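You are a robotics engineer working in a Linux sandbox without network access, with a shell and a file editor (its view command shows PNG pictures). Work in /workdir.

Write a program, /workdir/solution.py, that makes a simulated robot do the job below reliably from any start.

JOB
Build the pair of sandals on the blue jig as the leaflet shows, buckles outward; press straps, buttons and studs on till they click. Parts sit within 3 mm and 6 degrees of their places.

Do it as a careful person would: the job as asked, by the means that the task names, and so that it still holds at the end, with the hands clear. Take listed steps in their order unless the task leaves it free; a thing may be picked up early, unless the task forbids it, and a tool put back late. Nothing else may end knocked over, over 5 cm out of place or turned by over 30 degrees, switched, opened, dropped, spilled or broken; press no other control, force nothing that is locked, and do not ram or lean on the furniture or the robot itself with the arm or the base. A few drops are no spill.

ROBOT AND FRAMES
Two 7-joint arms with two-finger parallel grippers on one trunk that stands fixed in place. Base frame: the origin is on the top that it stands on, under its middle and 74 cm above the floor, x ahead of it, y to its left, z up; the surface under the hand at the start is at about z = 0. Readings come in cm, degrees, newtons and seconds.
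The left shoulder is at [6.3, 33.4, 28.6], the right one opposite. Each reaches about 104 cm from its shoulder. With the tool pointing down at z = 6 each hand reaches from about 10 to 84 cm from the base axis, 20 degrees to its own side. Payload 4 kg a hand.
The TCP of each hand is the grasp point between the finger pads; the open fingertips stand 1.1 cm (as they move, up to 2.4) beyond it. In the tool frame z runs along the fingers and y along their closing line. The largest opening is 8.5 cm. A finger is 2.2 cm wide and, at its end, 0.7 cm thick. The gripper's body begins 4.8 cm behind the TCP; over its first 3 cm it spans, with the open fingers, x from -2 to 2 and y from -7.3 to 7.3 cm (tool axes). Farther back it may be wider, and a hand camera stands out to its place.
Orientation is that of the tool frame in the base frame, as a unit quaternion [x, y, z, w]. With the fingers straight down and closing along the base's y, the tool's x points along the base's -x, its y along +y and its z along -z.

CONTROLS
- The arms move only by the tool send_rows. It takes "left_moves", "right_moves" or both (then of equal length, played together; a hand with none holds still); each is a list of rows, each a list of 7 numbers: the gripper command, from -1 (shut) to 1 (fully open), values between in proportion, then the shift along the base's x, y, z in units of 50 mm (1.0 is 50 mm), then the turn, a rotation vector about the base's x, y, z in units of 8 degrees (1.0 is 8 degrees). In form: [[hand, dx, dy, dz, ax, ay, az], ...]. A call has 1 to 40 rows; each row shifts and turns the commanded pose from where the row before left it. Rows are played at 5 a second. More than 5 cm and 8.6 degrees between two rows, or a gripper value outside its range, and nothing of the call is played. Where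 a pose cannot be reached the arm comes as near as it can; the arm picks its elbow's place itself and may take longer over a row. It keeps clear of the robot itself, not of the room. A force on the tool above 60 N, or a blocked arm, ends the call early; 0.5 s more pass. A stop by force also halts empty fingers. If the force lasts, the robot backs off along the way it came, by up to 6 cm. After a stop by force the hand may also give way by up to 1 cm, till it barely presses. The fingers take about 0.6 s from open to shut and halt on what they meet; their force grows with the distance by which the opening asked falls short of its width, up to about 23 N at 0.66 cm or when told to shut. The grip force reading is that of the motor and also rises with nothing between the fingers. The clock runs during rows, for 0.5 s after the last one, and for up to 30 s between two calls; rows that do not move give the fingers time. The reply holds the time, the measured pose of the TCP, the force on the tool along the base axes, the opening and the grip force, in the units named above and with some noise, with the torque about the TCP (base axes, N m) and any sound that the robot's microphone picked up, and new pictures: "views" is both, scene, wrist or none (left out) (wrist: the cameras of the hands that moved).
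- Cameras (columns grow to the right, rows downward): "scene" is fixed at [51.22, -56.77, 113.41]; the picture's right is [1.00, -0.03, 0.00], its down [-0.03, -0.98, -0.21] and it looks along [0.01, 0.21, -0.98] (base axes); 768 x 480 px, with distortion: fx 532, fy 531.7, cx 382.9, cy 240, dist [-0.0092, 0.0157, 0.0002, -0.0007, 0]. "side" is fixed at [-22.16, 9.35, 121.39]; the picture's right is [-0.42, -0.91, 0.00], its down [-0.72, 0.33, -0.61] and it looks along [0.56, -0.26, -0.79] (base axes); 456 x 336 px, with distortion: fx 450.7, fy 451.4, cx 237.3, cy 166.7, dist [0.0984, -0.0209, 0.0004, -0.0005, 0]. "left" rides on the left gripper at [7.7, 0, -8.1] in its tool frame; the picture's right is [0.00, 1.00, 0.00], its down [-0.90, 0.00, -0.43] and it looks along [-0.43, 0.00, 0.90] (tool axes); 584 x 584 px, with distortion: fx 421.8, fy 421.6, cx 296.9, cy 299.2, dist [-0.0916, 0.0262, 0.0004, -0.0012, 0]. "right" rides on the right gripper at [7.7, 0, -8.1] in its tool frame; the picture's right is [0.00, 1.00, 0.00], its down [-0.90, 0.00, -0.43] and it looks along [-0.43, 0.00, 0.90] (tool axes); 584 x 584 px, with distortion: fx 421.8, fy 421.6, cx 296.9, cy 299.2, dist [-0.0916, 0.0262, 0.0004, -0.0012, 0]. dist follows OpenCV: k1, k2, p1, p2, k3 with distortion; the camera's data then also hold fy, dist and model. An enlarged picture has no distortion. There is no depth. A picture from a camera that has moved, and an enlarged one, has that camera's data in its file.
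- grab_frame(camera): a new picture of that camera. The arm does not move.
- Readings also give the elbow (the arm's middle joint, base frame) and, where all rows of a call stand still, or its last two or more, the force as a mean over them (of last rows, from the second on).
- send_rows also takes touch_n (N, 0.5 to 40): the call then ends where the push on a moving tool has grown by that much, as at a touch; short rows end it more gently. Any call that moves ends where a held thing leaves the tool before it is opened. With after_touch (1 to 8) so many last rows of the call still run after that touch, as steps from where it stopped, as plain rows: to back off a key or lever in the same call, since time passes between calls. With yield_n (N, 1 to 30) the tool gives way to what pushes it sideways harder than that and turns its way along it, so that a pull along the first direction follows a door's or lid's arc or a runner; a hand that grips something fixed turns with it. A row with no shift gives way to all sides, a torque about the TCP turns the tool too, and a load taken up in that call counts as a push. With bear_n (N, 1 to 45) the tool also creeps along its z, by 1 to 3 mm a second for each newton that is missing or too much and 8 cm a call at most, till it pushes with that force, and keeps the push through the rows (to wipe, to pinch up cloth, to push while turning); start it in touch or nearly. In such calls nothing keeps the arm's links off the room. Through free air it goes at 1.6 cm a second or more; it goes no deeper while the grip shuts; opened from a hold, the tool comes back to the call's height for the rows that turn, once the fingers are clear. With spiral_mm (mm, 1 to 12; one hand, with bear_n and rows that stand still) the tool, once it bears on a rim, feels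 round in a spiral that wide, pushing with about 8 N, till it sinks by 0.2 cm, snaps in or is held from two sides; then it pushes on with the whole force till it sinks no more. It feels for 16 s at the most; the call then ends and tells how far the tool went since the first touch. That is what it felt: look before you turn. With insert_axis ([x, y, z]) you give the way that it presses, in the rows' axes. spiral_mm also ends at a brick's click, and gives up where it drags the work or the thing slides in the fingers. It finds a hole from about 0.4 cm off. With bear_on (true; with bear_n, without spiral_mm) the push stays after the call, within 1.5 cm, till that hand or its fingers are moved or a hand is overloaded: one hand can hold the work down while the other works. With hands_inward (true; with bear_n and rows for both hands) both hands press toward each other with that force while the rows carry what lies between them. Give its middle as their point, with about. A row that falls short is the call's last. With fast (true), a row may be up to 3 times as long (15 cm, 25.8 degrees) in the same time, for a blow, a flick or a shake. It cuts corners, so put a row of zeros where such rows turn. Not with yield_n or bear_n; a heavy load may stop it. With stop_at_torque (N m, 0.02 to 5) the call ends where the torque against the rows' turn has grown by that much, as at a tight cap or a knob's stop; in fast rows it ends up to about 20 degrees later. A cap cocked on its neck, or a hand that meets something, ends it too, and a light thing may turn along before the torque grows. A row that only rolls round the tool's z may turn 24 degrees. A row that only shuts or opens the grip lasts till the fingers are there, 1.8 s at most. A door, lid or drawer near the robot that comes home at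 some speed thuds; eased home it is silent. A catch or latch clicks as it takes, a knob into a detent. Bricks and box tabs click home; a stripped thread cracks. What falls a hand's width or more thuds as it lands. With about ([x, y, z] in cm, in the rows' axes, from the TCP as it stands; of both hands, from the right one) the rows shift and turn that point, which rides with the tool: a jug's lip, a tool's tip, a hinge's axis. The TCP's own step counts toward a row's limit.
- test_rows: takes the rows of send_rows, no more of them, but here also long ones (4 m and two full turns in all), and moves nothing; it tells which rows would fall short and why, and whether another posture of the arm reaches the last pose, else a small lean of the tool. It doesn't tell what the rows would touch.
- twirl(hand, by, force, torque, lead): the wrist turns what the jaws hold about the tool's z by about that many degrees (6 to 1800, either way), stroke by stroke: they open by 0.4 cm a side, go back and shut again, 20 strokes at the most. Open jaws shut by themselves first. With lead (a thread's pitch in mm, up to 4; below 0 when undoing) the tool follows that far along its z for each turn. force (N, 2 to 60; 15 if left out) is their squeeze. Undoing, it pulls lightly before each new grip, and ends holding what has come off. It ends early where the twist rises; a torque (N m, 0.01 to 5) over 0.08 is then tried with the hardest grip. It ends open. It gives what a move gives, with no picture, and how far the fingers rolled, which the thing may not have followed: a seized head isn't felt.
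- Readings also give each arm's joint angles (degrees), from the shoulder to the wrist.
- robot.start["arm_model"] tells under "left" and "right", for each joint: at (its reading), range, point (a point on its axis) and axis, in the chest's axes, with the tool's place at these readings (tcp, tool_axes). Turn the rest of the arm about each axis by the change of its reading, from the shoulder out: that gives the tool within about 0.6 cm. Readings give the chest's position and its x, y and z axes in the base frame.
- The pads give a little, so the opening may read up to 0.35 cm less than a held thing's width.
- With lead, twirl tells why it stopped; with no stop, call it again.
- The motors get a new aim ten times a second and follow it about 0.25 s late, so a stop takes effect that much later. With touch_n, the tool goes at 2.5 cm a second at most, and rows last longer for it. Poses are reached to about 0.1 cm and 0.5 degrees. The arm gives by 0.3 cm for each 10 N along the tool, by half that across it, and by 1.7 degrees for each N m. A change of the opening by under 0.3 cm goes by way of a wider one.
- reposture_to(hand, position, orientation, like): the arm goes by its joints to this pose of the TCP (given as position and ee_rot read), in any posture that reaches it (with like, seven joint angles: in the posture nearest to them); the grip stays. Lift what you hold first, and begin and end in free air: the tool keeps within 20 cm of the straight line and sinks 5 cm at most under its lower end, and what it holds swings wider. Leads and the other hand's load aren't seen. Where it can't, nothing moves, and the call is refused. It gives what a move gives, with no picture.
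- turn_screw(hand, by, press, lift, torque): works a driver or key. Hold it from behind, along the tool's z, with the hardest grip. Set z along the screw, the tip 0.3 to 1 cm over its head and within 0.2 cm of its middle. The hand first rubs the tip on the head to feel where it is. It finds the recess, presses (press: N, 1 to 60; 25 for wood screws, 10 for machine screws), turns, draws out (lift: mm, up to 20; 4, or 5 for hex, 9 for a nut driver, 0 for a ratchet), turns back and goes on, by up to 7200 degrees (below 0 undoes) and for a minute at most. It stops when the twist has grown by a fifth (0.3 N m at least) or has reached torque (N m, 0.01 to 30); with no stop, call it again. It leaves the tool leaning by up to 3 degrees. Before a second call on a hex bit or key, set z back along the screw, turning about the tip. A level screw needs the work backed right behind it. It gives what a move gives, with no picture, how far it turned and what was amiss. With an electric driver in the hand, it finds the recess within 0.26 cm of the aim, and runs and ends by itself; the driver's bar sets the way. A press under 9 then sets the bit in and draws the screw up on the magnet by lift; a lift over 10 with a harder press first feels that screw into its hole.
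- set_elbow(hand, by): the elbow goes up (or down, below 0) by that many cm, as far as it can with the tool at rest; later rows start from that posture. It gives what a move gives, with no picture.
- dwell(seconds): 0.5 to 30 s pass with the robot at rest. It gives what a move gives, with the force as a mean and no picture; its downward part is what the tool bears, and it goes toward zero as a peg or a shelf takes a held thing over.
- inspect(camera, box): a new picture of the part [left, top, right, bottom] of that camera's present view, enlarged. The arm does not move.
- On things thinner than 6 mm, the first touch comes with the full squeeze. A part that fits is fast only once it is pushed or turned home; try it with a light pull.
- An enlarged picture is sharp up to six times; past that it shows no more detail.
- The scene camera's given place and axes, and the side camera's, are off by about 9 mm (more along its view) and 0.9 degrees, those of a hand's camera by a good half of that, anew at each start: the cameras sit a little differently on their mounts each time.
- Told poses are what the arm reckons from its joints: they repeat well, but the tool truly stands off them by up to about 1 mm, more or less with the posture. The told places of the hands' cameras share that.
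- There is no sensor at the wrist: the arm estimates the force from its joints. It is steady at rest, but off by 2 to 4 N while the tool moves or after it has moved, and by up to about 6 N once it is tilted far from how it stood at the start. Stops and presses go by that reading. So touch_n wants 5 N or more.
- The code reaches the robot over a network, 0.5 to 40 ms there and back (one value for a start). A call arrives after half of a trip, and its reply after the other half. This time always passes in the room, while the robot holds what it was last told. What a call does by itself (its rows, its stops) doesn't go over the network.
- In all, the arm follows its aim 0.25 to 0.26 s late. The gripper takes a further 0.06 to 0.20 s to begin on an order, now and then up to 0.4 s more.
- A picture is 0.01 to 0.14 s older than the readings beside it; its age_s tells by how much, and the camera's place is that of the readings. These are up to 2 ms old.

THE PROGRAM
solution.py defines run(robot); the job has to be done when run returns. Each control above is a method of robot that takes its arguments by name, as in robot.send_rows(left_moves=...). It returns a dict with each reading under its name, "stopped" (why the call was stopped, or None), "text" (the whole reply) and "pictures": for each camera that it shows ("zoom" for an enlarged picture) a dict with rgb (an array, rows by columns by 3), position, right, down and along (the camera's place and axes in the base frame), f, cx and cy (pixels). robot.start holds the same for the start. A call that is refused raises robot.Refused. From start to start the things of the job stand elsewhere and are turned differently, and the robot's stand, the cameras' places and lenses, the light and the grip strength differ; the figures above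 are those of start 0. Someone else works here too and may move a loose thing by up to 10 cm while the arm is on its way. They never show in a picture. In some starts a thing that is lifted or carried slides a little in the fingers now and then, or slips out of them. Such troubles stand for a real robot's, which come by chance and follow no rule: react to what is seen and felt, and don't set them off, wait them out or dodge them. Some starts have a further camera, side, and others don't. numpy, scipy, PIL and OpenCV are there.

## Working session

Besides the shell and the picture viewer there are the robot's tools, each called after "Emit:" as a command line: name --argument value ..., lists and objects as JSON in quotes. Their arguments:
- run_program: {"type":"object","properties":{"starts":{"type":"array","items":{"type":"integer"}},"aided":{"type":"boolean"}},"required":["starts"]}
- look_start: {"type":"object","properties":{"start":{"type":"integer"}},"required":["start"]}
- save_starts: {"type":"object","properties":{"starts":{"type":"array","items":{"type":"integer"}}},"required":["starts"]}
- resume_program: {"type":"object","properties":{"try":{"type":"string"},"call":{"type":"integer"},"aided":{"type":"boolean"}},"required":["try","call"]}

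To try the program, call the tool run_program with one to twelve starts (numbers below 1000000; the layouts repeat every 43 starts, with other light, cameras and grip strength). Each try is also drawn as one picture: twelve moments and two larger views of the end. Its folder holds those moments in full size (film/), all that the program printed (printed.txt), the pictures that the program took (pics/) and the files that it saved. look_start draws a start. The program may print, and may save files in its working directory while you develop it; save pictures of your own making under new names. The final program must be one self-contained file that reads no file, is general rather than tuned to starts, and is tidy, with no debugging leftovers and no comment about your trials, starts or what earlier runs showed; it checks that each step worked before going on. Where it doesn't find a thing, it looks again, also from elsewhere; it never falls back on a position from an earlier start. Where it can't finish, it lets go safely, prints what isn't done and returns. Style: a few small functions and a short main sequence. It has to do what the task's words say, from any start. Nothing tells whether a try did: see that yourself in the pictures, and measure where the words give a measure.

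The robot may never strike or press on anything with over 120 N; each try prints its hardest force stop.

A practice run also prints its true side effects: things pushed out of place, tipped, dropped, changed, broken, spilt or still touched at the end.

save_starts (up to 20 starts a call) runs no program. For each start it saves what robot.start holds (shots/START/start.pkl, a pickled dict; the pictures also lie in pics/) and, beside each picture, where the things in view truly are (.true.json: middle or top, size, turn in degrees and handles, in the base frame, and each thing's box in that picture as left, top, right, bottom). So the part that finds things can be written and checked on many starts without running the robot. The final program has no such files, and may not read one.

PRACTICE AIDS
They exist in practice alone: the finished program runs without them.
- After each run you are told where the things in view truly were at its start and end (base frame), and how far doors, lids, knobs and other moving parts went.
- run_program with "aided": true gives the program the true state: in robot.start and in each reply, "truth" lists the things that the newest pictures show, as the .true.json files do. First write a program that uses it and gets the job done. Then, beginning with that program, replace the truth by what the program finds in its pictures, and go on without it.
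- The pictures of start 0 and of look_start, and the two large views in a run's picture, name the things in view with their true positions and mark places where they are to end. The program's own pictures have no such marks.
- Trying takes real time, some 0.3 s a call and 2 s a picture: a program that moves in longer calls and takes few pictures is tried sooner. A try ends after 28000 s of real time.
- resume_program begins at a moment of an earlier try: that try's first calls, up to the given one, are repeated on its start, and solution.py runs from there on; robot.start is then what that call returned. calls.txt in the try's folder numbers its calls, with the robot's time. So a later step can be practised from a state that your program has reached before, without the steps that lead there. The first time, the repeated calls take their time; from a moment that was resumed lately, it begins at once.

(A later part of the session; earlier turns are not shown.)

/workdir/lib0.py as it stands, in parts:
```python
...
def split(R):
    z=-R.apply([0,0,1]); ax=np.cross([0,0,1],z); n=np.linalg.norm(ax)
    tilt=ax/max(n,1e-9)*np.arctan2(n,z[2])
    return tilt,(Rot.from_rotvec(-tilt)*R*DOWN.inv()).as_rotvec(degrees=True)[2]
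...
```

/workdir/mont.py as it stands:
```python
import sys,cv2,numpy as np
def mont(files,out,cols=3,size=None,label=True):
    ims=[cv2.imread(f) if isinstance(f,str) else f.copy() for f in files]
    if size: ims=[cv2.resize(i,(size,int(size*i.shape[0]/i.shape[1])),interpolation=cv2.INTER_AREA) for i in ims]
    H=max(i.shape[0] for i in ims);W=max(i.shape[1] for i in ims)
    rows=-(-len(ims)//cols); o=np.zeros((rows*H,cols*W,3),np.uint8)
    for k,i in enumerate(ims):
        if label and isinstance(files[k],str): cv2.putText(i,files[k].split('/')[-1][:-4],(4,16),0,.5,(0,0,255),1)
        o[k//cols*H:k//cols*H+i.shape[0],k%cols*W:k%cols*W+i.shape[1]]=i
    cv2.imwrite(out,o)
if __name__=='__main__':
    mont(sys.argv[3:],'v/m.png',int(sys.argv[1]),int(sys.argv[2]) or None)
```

Emit:
run_program --starts '[0]' --aided true

```text
start 0: the program ran to its end; ended at 127 s after 78 calls; force stops 0; side effects: none; picture: runs/007_start0/film.png
truly, at the start (base frame, cm): left sandal sole middle [41.5, -47.1, 1.2], turned 93.0 degrees; left footbed middle [23.8, -14.3, 2.0], turned -54.0 degrees; heel cushion middle [34.6, -26.9, 0.6], turned -97.0 degrees; large flower middle [36.6, 3.8, 2.0], turned -80.0 degrees; small flower middle [35.5, 9.7, 2.0], turned -80.0 degrees; right sandal sole middle [65.5, -42.3, 1.2], turned -49.0 degrees; right footbed middle [74.5, -47.0, 2.0], turned -42.0 degrees; heel cushion middle [68.6, -64.7, 0.6], turned -92.0 degrees; large flower middle [89.8, -37.2, 2.0], turned -7.0 degrees; small flower middle [95.7, -37.9, 2.0], turned -7.0 degrees; left toe strap middle [55.4, -5.5, 3.1], turned -25.0 degrees; left middle strap middle [38.5, -12.6, 3.4], turned -146.0 degrees; left heel strap middle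 [29.7, -31.1, 2.6], turned 54.0 degrees; flower button middle [49.2, 11.6, 0.6], turned -67.0 degrees; strap stud middle [73.8, -20.3, 0.6], turned 17.0 degrees; right toe strap middle [55.7, -58.7, 3.1], turned -50.0 degrees
truly, at the end (base frame, cm): left sandal sole middle [41.5, -47.1, 1.2], turned 93.0 degrees; left footbed middle [23.8, -14.3, 2.0], turned -54.0 degrees; heel cushion middle [34.6, -26.9, 0.6], turned -97.0 degrees; large flower middle [36.6, 3.8, 2.0], turned -80.0 degrees; small flower middle [35.5, 9.7, 2.0], turned -80.0 degrees; right sandal sole middle [65.5, -42.3, 1.2], turned -49.0 degrees; right footbed middle [74.5, -47.0, 2.0], turned -42.0 degrees; heel cushion middle [68.6, -64.7, 0.6], turned -92.0 degrees; large flower middle [89.8, -37.2, 2.0], turned -7.0 degrees; small flower middle [95.7, -37.9, 2.0], turned -7.0 degrees; left toe strap middle [55.4, -5.5, 3.1], turned -25.0 degrees; left middle strap middle [38.5, -12.6, 3.4], turned -146.0 degrees; left heel strap middle [29.7, -31.1, 2.6], turned 54.0 degrees; flower button middle [49.2, 11.6, 0.6], turned -67.0 degrees; strap stud middle [73.8, -20.3, 0.6], turned 17.0 degrees; right toe strap middle [55.7, -58.7, 3.1], turned -50.0 degrees
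9.] err 0.01 0.2 None [-26.  -6.  -2. 140. -16.  45.  90.] t 64.6 83.1
rep right [32. 36.  0. 98. 14. 84. 16.] err 0.06 0.4 None [32. 36.  0. 98. 14. 84. 16.] t 69.1 88.1
rep right [  7.  52.   0.  75.   1. 102.   1.] err 0.08 0.1 None [  7.  52.   0.  75.   2. 102.   2.] t 70.9 90.8
rep right [-20.  49.   0.  84. -13.  96. -12.] err 0.04 0.3 None [-20.  49.   0.  84. -13.  96. -12.] t 72.8 94.3
rep right [-35.  18.   0. 121. -23.  65. -31.] err 0.05 0.2 None [-33.  17.   2. 122. -24.  65. -30.] t 75.2 97.7
rep right [ -7.  11.   0. 120.  -8.  62. -24.] err 0.04 0.1 None [ -7.  11.   0. 120.  -8.  62. -24.] t 77.2 100.7
rep right [-33.  15.   0.  94.  -0.  71. -57.] err 0.11 0.3 None [-32.  15.   2.  94.  -0.  71. -56.] t 79.6 104.3
skip [ 49.  71.   0.   0.   0. 109.  86.]
rep left [ 56.  63.   0.  18.   8.  93. 125.] err 0.04 0.3 None [ 55.  63.  -3.  18.  11.  93. 125.] t 84.0 108.0
skip [  52.   72.    0.    0.    0.  108. -152.]
skip [ 45.  71.   0.   0. -10. 107. -98.]
rep left [ 21.  68.   0.  44. -44. 102. -51.] err 0.03 0.2 None [ 22.  67.   1.  45. -44. 102. -51.] t 93.6 117.0
skip [ 55.  79.   0.   0.   1. 136.   1.]
rep left [54. 25.  0. 98. -0. 46.  2.] err 0.04 0.2 None [53. 25. -1. 98.  0. 46.  2.] t 97.2 121.5
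skip [ 71.  83.   0.   0.  29. 134.  43.]
REFUSED it found no way there; nothing moved [89. 65.  0. 51. 44. 99. 50.]
rep left [ 96.  38.   0. 118.  79.  56.  29.] err 0.05 0.2 None [ 94.  38.  -2. 118.  79.  58.  28.] t 102.0 126.0
skip [ 80.  32.   0. 148. 141.  55.  -0.]
rep left [ 56.  32.   0.  90. -13.  59.  95.] err 0.07 0.1 None [ 56.  32.   1.  90. -13.  59.  95.] t 107.4 131.5
rep left [ 74.  21.   0. 108.   6.  40. -24.] err 0.02 0.3 None [ 73.  21.  -1. 108.   6.  41. -24.] t 114.3 139.1
skip [ 64.  82.   0.   0.  -9. 138. -15.]
rep left [ 32.  14.   0. 118. -13.  41.  57.] err 0.06 0.3 None [ 29.  15.  -3. 118. -12.  41.  56.] t 119.2 150.3
skip [ 18.  85.   0.  12. -34. 134. -40.]
REFUSED it found no way there; nothing moved [103.  45.   0. 122.  60.  66.  14.]
REFUSED it found no way there; nothing moved [108.  43.   0. 132.  60.  63.   5.]
rep left [ 23.  10.   0. 124. -14.  40.  67.] err 0.02 0.3 None [ 21.  10.  -2. 124. -14.  40.  67.] t 120.6 152.9
skip [ 13.  76.   0.  33. -25. 125. -27.]
rep left [ 13.  25.   0. 104. -14.  47.  76.] err 0.04 0.2 None [ 13.  26.  -1. 104. -13.  47.  75.] t 122.2 156.9
rep left [ 78.  49.   0. 112.  63.  67.  20.] err 0.05 0.3 None [ 77.  49.  -0. 112.  64.  68.  20.] t 126.9 161.8
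```

```bash
cd /workdir; cut -c1-900 runs/007_start0/printed.txt | head -34 | sed 's/  */ /g'
```

```text
{'stopped': None, 'text': 'right hand would fall short: row 2, 3, 4 (row 2: joint 4 at its end (1 is at the shoulder); short by 15.5 cm and 0.0 degrees; no clear posture reaches the last pose from here)', 'right hand would fall short': 'row 2, 3, 4 (row 2: joint 4 at its end (1 is at the shoulder); short by 15.5 cm and 0.0 degrees; no clear posture reaches the last pose from here)', 'truth': [{'name': 'left sandal sole', 'centre': [41.5, -47.1, 1.2], 'size': [7.8, 18.1, 2.3], 'yaw': 93.0, 'tilt': 0, 'foot_top_z': [0.0, 2.3]}, {'name': 'left footbed', 'centre': [23.8, -14.3, 2.0], 'size': [5.8, 16.2, 0.6], 'yaw': -54.0, 'tilt': 0, 'foot_top_z': [1.7, 2.3]}, {'name': 'heel cushion', 'centre': [34.6, -26.9, 0.6], 'size': [2.2, 2.2, 1.3], 'yaw': -97.0, 'tilt': 0, 'foot_top_z': [0.0, 1.3]}, {'name': 'large flower', 'centre': [36.6, 3.8, 2.0], 'size': [3.2, 3.2, 0.5], 'yaw': -80.0, 'tilt': 0, 
{'stopped': None, 'text': 'right hand would fall short: row 2 (row 2: joint 6, 7 at its end (1 is at the shoulder); short by 0.1 cm and 17.0 degrees; another posture of the arm reaches the last pose)', 'right hand would fall short': 'row 2 (row 2: joint 6, 7 at its end (1 is at the shoulder); short by 0.1 cm and 17.0 degrees; another posture of the arm reaches the last pose)', 'truth': [{'name': 'left sandal sole', 'centre': [41.5, -47.1, 1.2], 'size': [7.8, 18.1, 2.3], 'yaw': 93.0, 'tilt': 0, 'foot_top_z': [0.0, 2.3]}, {'name': 'left footbed', 'centre': [23.8, -14.3, 2.0], 'size': [5.8, 16.2, 0.6], 'yaw': -54.0, 'tilt': 0, 'foot_top_z': [1.7, 2.3]}, {'name': 'heel cushion', 'centre': [34.6, -26.9, 0.6], 'size': [2.2, 2.2, 1.3], 'yaw': -97.0, 'tilt': 0, 'foot_top_z': [0.0, 1.3]}, {'name':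 'large flower', 'centre': [36.6, 3.8, 2.0], 'size': [3.2, 3.2, 0.5], 'yaw': -80.0, 'tilt': 0, 'foot_
{'stopped': None, 'text': 'every row is in reach', 'every row is in reach': '', 'truth': [{'name': 'left sandal sole', 'centre': [41.5, -47.1, 1.2], 'size': [7.8, 18.1, 2.3], 'yaw': 93.0, 'tilt': 0, 'foot_top_z': [0.0, 2.3]}, {'name': 'left footbed', 'centre': [23.8, -14.3, 2.0], 'size': [5.8, 16.2, 0.6], 'yaw': -54.0, 'tilt': 0, 'foot_top_z': [1.7, 2.3]}, {'name': 'heel cushion', 'centre': [34.6, -26.9, 0.6], 'size': [2.2, 2.2, 1.3], 'yaw': -97.0, 'tilt': 0, 'foot_top_z': [0.0, 1.3]}, {'name': 'large flower', 'centre': [36.6, 3.8, 2.0], 'size': [3.2, 3.2, 0.5], 'yaw': -80.0, 'tilt': 0, 'foot_top_z': [1.7, 2.2]}, {'name': 'small flower', 'centre': [35.5, 9.7, 2.0], 'size': [2.3, 2.3, 0.5], 'yaw': -80.0, 'tilt': 0, 'foot_top_z': [1.7, 2.2]}, {'name': 'right sandal sole', 'centre': [65.5, -42.3, 1.2], 'size': [7.8, 18.1, 2.3], 'yaw': -49.0, 'tilt': 0, 'foot_top_z': [0.0, 2.3]}, {'name': 'r
rep left [ 21. 10. 0. 101. 0. 69. 69.] err 0.04 0.4 None [ 22. 9. 1. 101. -0. 69. 70.] t 3.8 5.5
rep right [ 13. 40. 0. 61. 5. 87. -149.] err 0.15 0.2 None [ 14. 40. 2. 61. 4. 87. -147.] t 6.6 8.0
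rep right [ 8. 27. 0. 83. -0. 70. -53.] err 0.06 0.2 None [ 8. 27. 1. 84. -0. 70. -52.] t 12.9 15.0
rep right [ -8. 16. 0. 105. -15. 51. 62.] err 0.04 0.3 None [ -9. 16. -1. 105. -16. 51. 62.] t 19.4 22.2
rep right [ 10. 25. 0. 86. 4. 66. 124.] err 0.06 0.2 None [ 10. 25. 0. 86. 4. 66. 124.] t 23.2 27.7
rep right [-15. 65. 0. 22. -6. 102. 145.] err 0.05 0.3 None [-16. 65. -3. 22. -4. 102. 145.] t 26.8 32.1
rep right [-36. 27. 0. 99. -10. 61. 134.] err 0.04 0.4 None [-36. 26. 0. 100. -10. 61. 134.] t 31.1 39.0
rep right [-32. 8. 0. 127. -11. 36. 43.] err 0.06 0.1 None [-29. 8. 4. 128. -12. 36. 44.] t 36.4 46.4
skip [-11. 65. 0. 42. 11. 117. 15.]
rep right [-47. 41. 0. 83. -22. 84. -32.] err 0.04 0.2 None [-46. 42. 2. 84. -23. 84. -31.] t 41.0 53.7
rep right [-67. 50. 0. 86. -54. 75. -43.] err 0.03 0.2 None [-66. 50. 2. 86. -55. 76. -42.] t 43.5 58.6
rep right [-22. 27. 0. 96. 7. 48. -33.] err 0.04 0.2 None [-20. 27. 2. 96. 6. 48. -31.] t 47.3 63.4
skip [-35. 81. 0. 0. -14. 137. -22.]
skip [ -4. 82. 0. 0. 38. 127. 59.]
rep right [12. 51. 0. 86. 54. 76. 43.] err 0.06 0.2 None [12. 51. -0. 86. 54. 75. 43.] t 51.8 67.9
rep right [ 6. 33. 0. 142. 120. 52. 6.] err 0.04 0.2 None [ 6. 33. 0. 142. 121. 52. 5.] t 55.9 73.1
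rep right [ 1. 45. 0. 108. 98. 46. 33.] err 0.08 0.2 None [ 1. 45. 1. 108. 98. 46. 33.] t 58.1 76.0
skip [-31. 77. 0. 0. -6. 112. 150.]
rep right [-24. -6. 0. 140. -15. 45. 89.] err 0.01 0.2 None [-26. -6. -2. 140. -16. 45. 90.] t 64.6 83.1
rep right [32. 36. 0. 98. 14. 84. 16.] err 0.06 0.4 None [32. 36. 0. 98. 14. 84. 16.] t 69.1 88.1
rep right [ 7. 52. 0. 75. 1. 102. 1.] err 0.08 0.1 None [ 7. 52. 0. 75. 2. 102. 2.] t 70.9 90.8
rep right [-20. 49. 0. 84. -13. 96. -12.] err 0.04 0.3 None [-20. 49. 0. 84. -13. 96. -12.] t 72.8 94.3
rep right [-35. 18. 0. 121. -23. 65. -31.] err 0.05 0.2 None [-33. 17. 2. 122. -24. 65. -30.] t 75.2 97.7
rep right [ -7. 11. 0. 120. -8. 62. -24.] err 0.04 0.1 None [ -7. 11. 0. 120. -8. 62. -24.] t 77.2 100.7
rep right [-33. 15. 0. 94. -0. 71. -57.] err 0.11 0.3 None [-32. 15. 2. 94. -0. 71. -56.] t 79.6 104.3
skip [ 49. 71. 0. 0. 0. 109. 86.]
rep left [ 56. 63. 0. 18. 8. 93. 125.] err 0.04 0.3 None [ 55. 63. -3. 18. 11. 93. 125.] t 84.0 108.0
skip [ 52. 72. 0. 0. 0. 108. -152.]
skip [ 45. 71. 0. 0. -10. 107. -98.]
rep left [ 21. 68. 0. 44. -44. 102. -51.] err 0.03 0.2 None [ 22. 67. 1. 45. -44. 102. -51.] t 93.6 117.0
skip [ 55. 79. 0. 0. 1. 136. 1.]
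```

```bash
cd /workdir; python3 -c "
from mont import *
import pickle
D=pickle.load(open('runs/007_start0/data.pkl','rb'))
print([(i,d['tag']) for i,d in enumerate(D)])
ims=[]
for i,d in enumerate(D):
    im=cv2.resize(d['pic']['rgb'][...,::-1],(240,240),interpolation=cv2.INTER_AREA); cv2.putText(im,str(i),(3,16),0,.6,(0,0,255),2); ims.append(im)
mont(ims[4:],'v/m.png',7)"
```

```text
[(0, 'jig'), (1, 'jig'), (2, 'jig'), (3, 'jig'), (4, 'rsole'), (5, 'rsole'), (6, 'rsole'), (7, 'lsole'), (8, 'lsole'), (9, 'lsole'), (10, 'lsole'), (11, 'lsole'), (12, 'lsole'), (13, 'lsole'), (14, 'lsole'), (15, 'lsole'), (16, 'rtoe'), (17, 'rtoe'), (18, 'rtoe'), (19, 'rtoe'), (20, 'cush'), (21, 'lheel'), (22, 'lheel'), (23, 'lheel'), (24, 'lheel'), (25, 'lheel'), (26, 'lheel'), (27, 'jig'), (28, 'lmid'), (29, 'lmid'), (30, 'lmid'), (31, 'lbed'), (32, 'lbed'), (33, 'lbed'), (34, 'lbed'), (35, 'lbed'), (36, 'lbed'), (37, 'lflower'), (38, 'sflower'), (39, 'button'), (40, 'button')]
```

View /workdir/v/m.png

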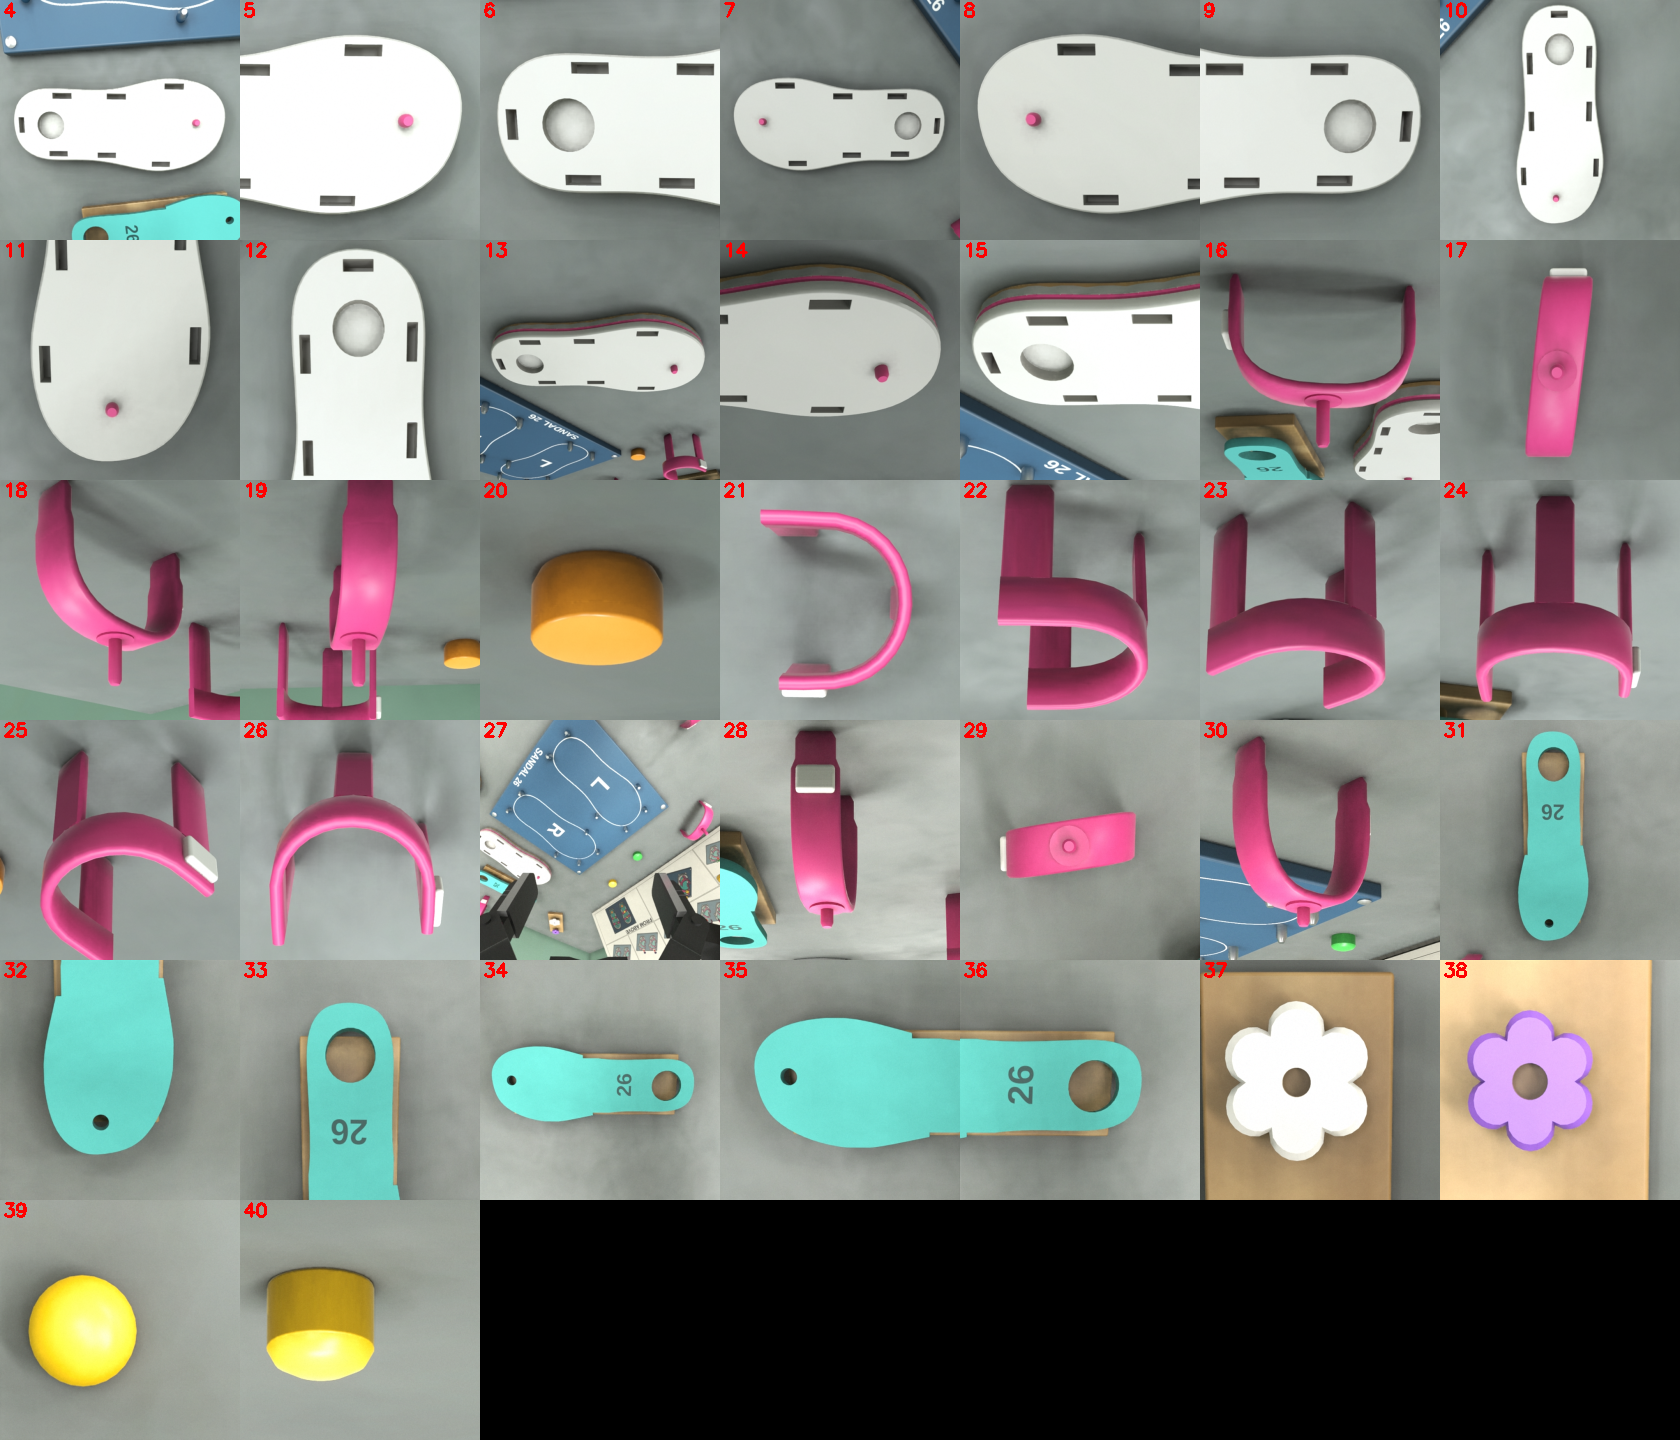

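```bash
cd /workdir; cat > off.py <<'E'
import numpy as np, cv2, pickle
from scipy.spatial.transform import Rotation as Rot
from scipy.optimize import least_squares
from scipy.ndimage import map_coordinates
from mont import mont
np.set_printoptions(precision=3,suppress=True,linewidth=200)
def T6(v):
    T=np.eye(4);T[:3,3]=v[:3];T[:3,:3]=Rot.from_rotvec(v[3:],degrees=True).as_matrix();return T
def flat(x,y,z,yaw): return T6([x,y,z,0,0,yaw])
def app(T,P): return P@T[:3,:3].T+T[:3,3]
def told(c):
    T=np.eye(4);T[:3,:3]=Rot.from_matrix(np.array([c['right'],c['down'],c['along']]).T).as_matrix();T[:3,3]=c['position'];return T
def proj(c,T,P):
    q=app(np.linalg.inv(T),P);x=q[...,0]/q[...,2];y=q[...,1]/q[...,2]
    k=c.get('dist',[0]*5); r2=x*x+y*y; g=1+k[0]*r2+k[1]*r2*r2
    return np.stack([c['cx']+c['f']*(x*g+2*k[2]*x*y+k[3]*(r2+2*x*x)), c['cy']+c.get('fy',c['f'])*(y*g+k[2]*(r2+2*y*y)+2*k[3]*x*y)],-1)
def samp(im,uv): return map_coordinates(im,[uv[...,1],uv[...,0]],order=1,cval=np.nan)
def rect(c,T,F,xs,ys):
    X,Y=np.meshgrid(xs,ys[::-1]);uv=proj(c,T,app(F,np.stack([X,Y,0*X],-1))).astype(np.float32)
    return cv2.remap(c['rgb'][...,::-1],uv[...,0],uv[...,1],cv2.INTER_LINEAR)
E
cat > t1.py <<'E'
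from off import *
D=pickle.load(open('runs/006_start20/data.pkl','rb'))+pickle.load(open('runs/007_start0/data.pkl','rb'))
M=[]
for d in D:
    T=np.eye(4);T[:3,:3]=Rot.from_quat(d['q']).as_matrix();T[:3,3]=d['p']
    m=np.linalg.inv(T)@told(d['pic']);M.append(np.r_[m[:3,3],m[:3,2],m[:3,0]])
print(np.median(M,0).round(4).tolist(),np.median(abs(M-np.median(M,0)),0).round(4).tolist())
for s in range(0,30,5):
    d=pickle.load(open(f'shots/{s}/start.pkl','rb'))
    print([[d['pictures'][h][k] for k in('f','fy','cx','cy','dist')] for h in('left','right')])
d=D[1];im=rect(d['pic'],told(d['pic']),flat(32.5,-3,.8,-90),np.arange(-15,15,.03),np.arange(-13,13,.03))
for k in range(0,1000,100): cv2.line(im,(k,0),(k,10),(0,0,255));cv2.line(im,(0,k),(10,k),(0,0,255))
cv2.imwrite('v/m.png',im)
E
python3 t1.py
```

```text
[7.6938, -0.0066, -8.1041, -0.4305, 0.0001, 0.9026, -0.0001, 1.0, -0.0003] [0.0212, 0.0299, 0.0132, 0.0006, 0.0008, 0.0003, 0.0006, 0.0, 0.0006]
[[421.8, 421.6, 296.9, 299.2, array([-0.092,  0.026,  0.   , -0.001,  0.   ])], [421.8, 421.6, 296.9, 299.2, array([-0.092,  0.026,  0.   , -0.001,  0.   ])]]
[[421.8, 421.6, 296.9, 299.2, array([-0.092,  0.026,  0.   , -0.001,  0.   ])], [421.8, 421.6, 296.9, 299.2, array([-0.092,  0.026,  0.   , -0.001,  0.   ])]]
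[[421.8, 421.6, 296.9, 299.2, array([-0.092,  0.026,  0.   , -0.001,  0.   ])], [421.8, 421.6, 296.9, 299.2, array([-0.092,  0.026,  0.   , -0.001,  0.   ])]]
[[421.8, 421.6, 296.9, 299.2, array([-0.092,  0.026,  0.   , -0.001,  0.   ])], [421.8, 421.6, 296.9, 299.2, array([-0.092,  0.026,  0.   , -0.001,  0.   ])]]
[[421.8, 421.6, 296.9, 299.2, array([-0.092,  0.026,  0.   , -0.001,  0.   ])], [421.8, 421.6, 296.9, 299.2, array([-0.092,  0.026,  0.   , -0.001,  0.   ])]]
[[421.8, 421.6, 296.9, 299.2, array([-0.092,  0.026,  0.   , -0.001,  0.   ])], [421.8, 421.6, 296.9, 299.2, array([-0.092,  0.026,  0.   , -0.001,  0.   ])]]
```

View /workdir/v/m.png

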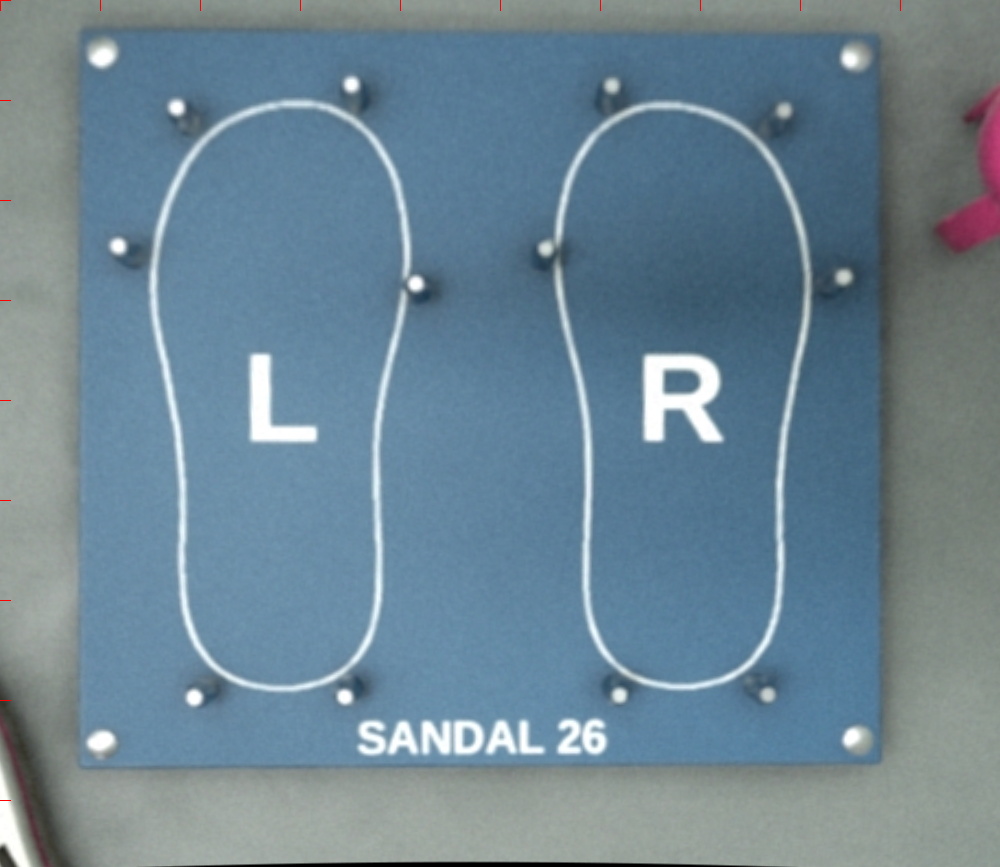

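```bash
cd /workdir; cat >> off.py <<'E'
from scipy.interpolate import CubicSpline
def loop(C,n=200):
    C=np.vstack([C,C[:1]]); s=np.r_[0,np.cumsum(np.linalg.norm(np.diff(C,axis=0),axis=1))]
    return CubicSpline(s,C,bc_type='periodic')(np.linspace(0,s[-1],n,endpoint=False))
def normals(P):
    t=np.roll(P,-1,0)-np.roll(P,1,0); t=t[:,:2]/np.linalg.norm(t[:,:2],axis=1)[:,None]; return np.c_[t[:,1],-t[:,0]]
def ridge(c,T,P,N,w):
    s=np.linspace(-w,w,61); Q=P[:,None]+N[:,None]*s[:,None]
    v=samp(c['rgb'][...,0].astype(float),proj(c,T,Q)); ok=np.isfinite(v).all(1); v=np.nan_to_num(v)
    k=v.argmax(1); top=v.max(1); bg=np.percentile(v,25,axis=1)
    wt=np.clip(v-(bg+.4*(top-bg))[:,None],0,None); m=(wt*s).sum(1)/(wt.sum(1)+1e-9); sd=np.sqrt((wt*(s-m[:,None])**2).sum(1)/(wt.sum(1)+1e-9))
    ok&=(top-bg>50)&(sd<.08)
    return ok,proj(c,T,P+N*m[:,None])
def rays(c,uv):
    K=np.array([[c['f'],0,c['cx']],[0,c.get('fy',c['f']),c['cy']],[0,0,1]])
    x=cv2.undistortPointsIter(np.array(uv,float).reshape(-1,1,2),K,np.array(c.get('dist',[0.]*5)),None,None,(3,20,1e-9))[:,0]
    return np.c_[x,np.ones(len(x))]
def onplane(T,r,z=0):
    d=r@T[:3,:3].T; return T[:3,3]+d*((z-T[2,3])/d[:,2])[:,None]
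E
cat > t2.py <<'E'
from off import *
from scipy.spatial import cKDTree
D=[d for d in pickle.load(open('runs/006_start20/data.pkl','rb')) if d['tag'][:3]=='jig']
px=np.array([(683,687),(735,675),(768,640),(780,570),(780,490),(787,410),(803,330),(807,270),(795,195),(760,138),(710,111),(660,105),(612,122),(575,170),(558,240),(562,310),(580,390),(588,470),(586,560),(595,635),(630,675)])
C0=np.c_[(px[:,0]-480)*.03-6,(397-px[:,1])*.03]; N0=normals(C0)
x=np.r_[np.zeros(6),33.6,-2.4,.8,-90,np.zeros(len(C0))]
def model(x):
    o=loop(C0+N0*x[10:,None],400); n=normals(o); o=o+[6,0]
    return np.c_[np.r_[o,o*[-1,1]],np.zeros(800)],np.c_[np.r_[n,n*[-1,1]],np.zeros(800)]
for w in (1.5,.6,.3,.3):
    P,N=model(x);F=flat(*x[6:10]);obs=[]
    for d in D:
        c=d['pic'];ok,uv=ridge(c,np.linalg.inv(F)@told(c)@T6(x[:6]),P[::2],N[::2],w)
        obs.append((told(c),rays(c,uv[ok]),np.flatnonzero(ok)*2))
    def res(x,sep=False):
        P,N=model(x);Fi=np.linalg.inv(flat(*x[6:10]));E=T6(x[:6])
        r=[((onplane(Fi@T@E,ry)-P[i])*N[i]).sum(1) for T,ry,i in obs]
        return r if sep else np.concatenate(r)
    s=least_squares(res,x,loss='soft_l1',f_scale=.02);x=s.x
    print(w,x[:10],np.std(s.fun),len(s.fun))
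print([round(np.std(r)*10,2) for r in res(x,True)])
C=C0+N0*x[10:,None];print(C.round(2).tolist()); o=loop(C,1000);print(o.min(0),o.max(0))
pickle.dump((x,C),open('cal20.pkl','wb'))
P,N=model(x)
for k in range(0,30,5):
    def r1(v):
        Fi=np.linalg.inv(flat(*x[6:10])@T6(v));return np.concatenate([((onplane(Fi@T@T6(x[:6]),ry)-P[i])*N[i]).sum(1) for T,ry,i in sub])
    for sub in (obs[k:k+1],obs[k+1:k+5]):
        s=least_squares(r1,np.zeros(6),loss='soft_l1',f_scale=.02);print(k,s.x,np.std(s.fun).round(4))
E
python3 t2.py
```

```text
1.5 [  0.408  -0.13   -0.741  -0.415  -0.916   0.059  33.276  -2.509   0.913 -90.22 ] 0.020897852341137002 4753
0.6 [  0.403  -0.119  -0.793  -0.416  -0.917   0.108  33.303  -2.509   0.915 -90.267] 0.019617236536799032 5129
0.3 [  0.403  -0.12   -0.787  -0.416  -0.917   0.108  33.273  -2.509   0.916 -90.268] 0.02148948149195024 5237
0.3 [  0.403  -0.12   -0.787  -0.416  -0.917   0.108  33.273  -2.509   0.916 -90.268] 0.02152081126084506 5237
[np.float64(0.23), np.float64(0.16), np.float64(0.13), np.float64(0.23), np.float64(0.26), np.float64(0.2), np.float64(0.08), np.float64(0.1), np.float64(0.16), np.float64(0.15), np.float64(0.33), np.float64(0.12), np.float64(0.08), np.float64(0.24), np.float64(0.11), np.float64(0.26), np.float64(0.4), np.float64(0.18), np.float64(0.14), np.float64(0.09), np.float64(0.18), np.float64(0.09), np.float64(0.11), np.float64(0.17), np.float64(0.17), np.float64(0.14), np.float64(0.33), np.float64(0.15), np.float64(0.16), np.float64(0.36)]
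[[0.09, -8.62], [1.63, -8.3], [2.66, -7.3], [3.14, -5.2], [3.13, -2.8], [3.35, -0.41], [3.83, 1.99], [4.02, 3.82], [3.59, 6.11], [2.6, 7.97], [1.04, 9.0], [-0.65, 9.22], [-2.28, 8.56], [-3.33, 6.89], [-3.69, 4.71], [-3.47, 2.62], [-2.91, 0.22], [-2.76, -2.19], [-2.84, -4.89], [-2.5, -7.12], [-1.46, -8.27]]
[-3.691 -8.617] [4.022 9.243]
0 [ 0.009 -0.009  0.008  0.142  0.069 -0.02 ] 0.022
0 [-0.007  0.004  0.013  0.272  0.072 -0.037] 0.0172
5 [-0.001 -0.031 -0.018  0.096  0.018  0.018] 0.0098
5 [ 0.01  -0.008 -0.011  0.22  -0.02   0.046] 0.01
10 [-0.031 -0.002 -0.008 -0.002 -0.104  0.002] 0.0211
10 [ 0.004  0.01   0.003 -0.104 -0.071  0.02 ] 0.0146
15 [-0.017  0.001 -0.012  0.013 -0.078  0.001] 0.0226
15 [ 0.006 -0.008  0.027 -0.084 -0.284  0.073] 0.0116
20 [-0.001  0.02  -0.003 -0.083  0.096  0.037] 0.0153
20 [ 0.002  0.008  0.013 -0.058  0.136 -0.017] 0.014
25 [-0.001  0.01  -0.016 -0.101  0.039  0.007] 0.0128
25 [ 0.026 -0.003  0.006 -0.245  0.044  0.01 ] 0.0137
```

```bash
cd /workdir; cat > t3.py <<'E'
exec(open('t2.py').read().split("print([round")[0])
def fit(sel,free):
    def res(y):
        x=y[:31];e=np.zeros(8);e[free]=y[31:]
        P,N=model(x);Fi=np.linalg.inv(flat(*x[6:10]));E=T6(x[:6]);r=[]
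        for k in sel:
            T,ry,i=obs[k];ry=ry.copy();f=D[k]['pic']['f']
            ry[:,:2]=ry[:,:2]*(1+e[0]/100+(k%5==0)*e[1]/100)+e[2]/f+e[3:5]/421.8+(k%5==0)*e[5:7]/421.8
            r.append(((onplane(Fi@T@E,ry)-P[i])*N[i]).sum(1))
        return np.concatenate(r)
    s=least_squares(res,np.r_[x,np.zeros(len(free))],loss='soft_l1',f_scale=.02)
    print(free,s.x[:10],s.x[31:],np.median(abs(s.fun)).round(4))
Z=[k for k in range(30) if k%5]
fit(range(30),[]);fit(range(30),[2]);fit(range(30),[0,1,2]);fit(range(30),[0,1,2,3,4,5,6]);fit(Z,[]);fit(Z,[0]);fit(Z,[0,3,4]);fit(range(0,30,5),[]);fit(range(0,30,5),[0,3,4])
print([(d['pic']['age_s'],d['pic']['position'].tolist()) for d in D[:10]])
E
python3 t3.py
```

```text
1.5 [  0.408  -0.13   -0.741  -0.415  -0.916   0.059  33.276  -2.509   0.913 -90.22 ] 0.020897852341137002 4753
0.6 [  0.403  -0.119  -0.793  -0.416  -0.917   0.108  33.303  -2.509   0.915 -90.267] 0.019617236536799032 5129
0.3 [  0.403  -0.12   -0.787  -0.416  -0.917   0.108  33.273  -2.509   0.916 -90.268] 0.02148948149195024 5237
0.3 [  0.403  -0.12   -0.787  -0.416  -0.917   0.108  33.273  -2.509   0.916 -90.268] 0.02152081126084506 5237
[] [  0.403  -0.12   -0.787  -0.416  -0.917   0.108  33.273  -2.509   0.916 -90.268] [] 0.0105
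[2] [  0.389  -0.131  -0.8    -0.403  -0.925   0.08   33.259  -2.508   0.918 -90.241] [0.47] 0.0084
[0, 1, 2] [  0.39   -0.158  -0.788  -0.402  -0.928   0.084  33.257  -2.51    0.91  -90.245] [-0.35   0.024  0.478] 0.0082
[0, 1, 2, 3, 4, 5, 6] [  0.392  -0.146  -0.809  -0.329  -0.924   0.093  33.264  -2.509   0.917 -90.254] [-0.087  0.022  0.49  -0.08   0.763 -0.003 -0.014] 0.0083
[] [  0.393  -0.127  -0.764  -0.407  -0.887  -0.017  33.244  -2.509   0.927 -90.144] [] 0.0085
[0] [  0.395  -0.162  -0.749  -0.409  -0.891  -0.009  33.236  -2.512   0.917 -90.152] [-0.404] 0.0083
[0, 3, 4] [  0.404  -0.145  -0.774  -0.314  -0.874   0.005  33.248  -2.51    0.926 -90.168] [-0.055 -0.285  0.985] 0.0082
[] [  0.412  -0.119  -0.817  -0.443  -0.932   0.181  33.297  -2.507   0.909 -90.341] [] 0.0082
[0, 3, 4] [  0.395  -0.139  -0.836  -0.358  -0.975   0.181  33.3    -2.508   0.905 -90.341] [-0.179  0.576  0.844] 0.0075
[(0.02, [31.14, -3.0, 30.97]), (0.047, [31.14, -3.01, 30.97]), (0.03, [31.14, -3.02, 30.98]), (0.024, [31.14, -3.03, 30.98]), (0.03, [31.14, -3.03, 30.99]), (0.02, [26.66, 6.42, 28.93]), (0.027, [26.65, 6.42, 28.93]), (0.043, [26.65, 6.42, 28.93]), (0.027, [26.65, 6.43, 28.93]), (0.043, [26.64, 6.43, 28.94])]
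```

```bash
cd /workdir; cat >> off.py <<'E'
def load(p):
    D=pickle.load(open(p,'rb'))
    for d in D: d['pic']['cx']-=.5; d['pic']['cy']-=.5
    return D
def grid(im,xs,ys,step=1):
    im=im.copy()
    for v in np.arange(np.ceil(xs[0]/step)*step,xs[-1],step):
        k=int(round((v-xs[0])/(xs[1]-xs[0]))); im[::6,k]=(255,0,0); cv2.putText(im,'%g'%v,(k+2,12),0,.4,(0,0,255))
    for v in np.arange(np.ceil(ys[0]/step)*step,ys[-1],step):
        k=int(round((ys[-1]-v)/(ys[1]-ys[0]))); im[k,::6]=(255,0,0); cv2.putText(im,'%g'%v,(2,k-2),0,.4,(0,0,255))
    return im
E
sed -i "s#pickle.load(open('runs/006_start20/data.pkl','rb'))#load('runs/006_start20/data.pkl')#" t2.py; python3 t2.py | sed -n '4p;6,7p'
cat > t4.py <<'E'
from off import *
x20,C=pickle.load(open('cal20.pkl','rb'))
D6=load('runs/006_start20/data.pkl');D7=load('runs/007_start0/data.pkl')
# plate edges
xs=np.arange(-13,13,.02)
for k in (1,6,11,21):
    c=D6[k]['pic'];im=rect(c,told(c)@T6(x20[:6]),flat(*x20[6:10]),xs,xs).astype(int)
    m=(im[...,0]-im[...,2])>25
    print('x',xs[m[500:800].mean(0)>.5][[0,-1]],'y',xs[::-1][m[:,600:700].mean(1)>.5][[0,-1]],app(np.linalg.inv(flat(*x20[6:10])),c['position']))
o=loop(C,200);n=normals(o);o=o+[6,0];P,N=np.c_[np.r_[o,o*[-1,1]],np.zeros(400)],np.c_[np.r_[n,n*[-1,1]],np.zeros(400)]
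def cal(D,x,free):
  x=np.array(x,float)
  for w in (2,1.5,1,.6,.3,.3):
    F=flat(*x[6:10]);obs=[]
    for d in D:
        c=d['pic'];ok,uv=ridge(c,np.linalg.inv(F)@told(c)@T6(x[:6]),P,N,w)
        obs.append((told(c),rays(c,uv[ok]),np.flatnonzero(ok)))
    def res(y):
        z=x.copy();z[free]=y;Fi=np.linalg.inv(flat(*z[6:10]));E=T6(z[:6])
        return np.concatenate([((onplane(Fi@T@E,ry)-P[i])*N[i]).sum(1) for T,ry,i in obs]+[z[:6]*.02*w])
    s=least_squares(res,x[free],loss='soft_l1',f_scale=.02);x[free]=s.x
  print(x,np.std(s.fun),len(s.fun));return x
xr=cal(D7[:4],[0]*6+[54.5,-28.5,.9,-42],[0,1,2,3,4,5,6,7,9])
xl=cal(D7[27:28],np.r_[np.zeros(6),xr[6:]],[0,1,2,3,4,5])
for d in D6: d['T']=told(d['pic'])@T6(x20[:6])
for d in D7: d['T']=told(d['pic'])@T6((xr if d['hand']=='right' else xl)[:6])
pickle.dump((D6,D7),open('ds.pkl','wb'))
xs=np.arange(-4.5,4.5,.02);ys=np.arange(-9.5,9.5,.02)
ims=[grid(rect(D7[k]['pic'],D7[k]['T'],F,xs,ys),xs,ys) for k,F in ((4,flat(65.5,-42.3,1.7,-49)),(7,flat(41.5,-47.1,1.7,93)),(13,flat(41.5,-47.1,1.7,93)))]
ims.append(grid(rect(D6[37]['pic'],D6[37]['T'],flat(29.8,-33.9,2.3,-83),xs,ys),xs,ys))
mont(ims,'v/m.png',4)
E
python3 t4.py
```

```text
0.3 [  0.39   -0.134  -0.792  -0.402  -0.93    0.08   33.257  -2.508   0.918 -90.241] 0.018634388550928204 5235
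[[0.09, -8.61], [1.62, -8.29], [2.66, -7.3], [3.14, -5.2], [3.13, -2.8], [3.35, -0.41], [3.83, 1.99], [4.02, 3.82], [3.6, 6.11], [2.61, 7.98], [1.04, 9.01], [-0.65, 9.24], [-2.29, 8.57], [-3.34, 6.9], [-3.69, 4.71], [-3.47, 2.62], [-2.91, 0.22], [-2.76, -2.19], [-2.84, -4.89], [-2.5, -7.12], [-1.45, -8.26]]
[-3.691 -8.606] [4.024 9.26 ]
x [-12.28  12.26] y [ 11.54 -11.02] [ 0.501 -2.115 30.052]
x [-12.32  12.26] y [ 11.52 -11.04] [-8.9   -6.635 28.012]
x [-12.28  12.3 ] y [ 11.54 -11.04] [-0.274 -0.949 34.182]
x [-12.3   12.28] y [ 11.54 -11.02] [ 1.166 -0.863 30.032]
[  0.208  -0.392   0.628  -0.238  -0.352   0.111  53.559 -27.756   0.9   -45.402] 0.018036367123024522 1597
[  0.675  -0.073  -0.718  -0.214  -0.081   0.326  53.559 -27.756   0.9   -45.402] 0.015093235015184382 402
```

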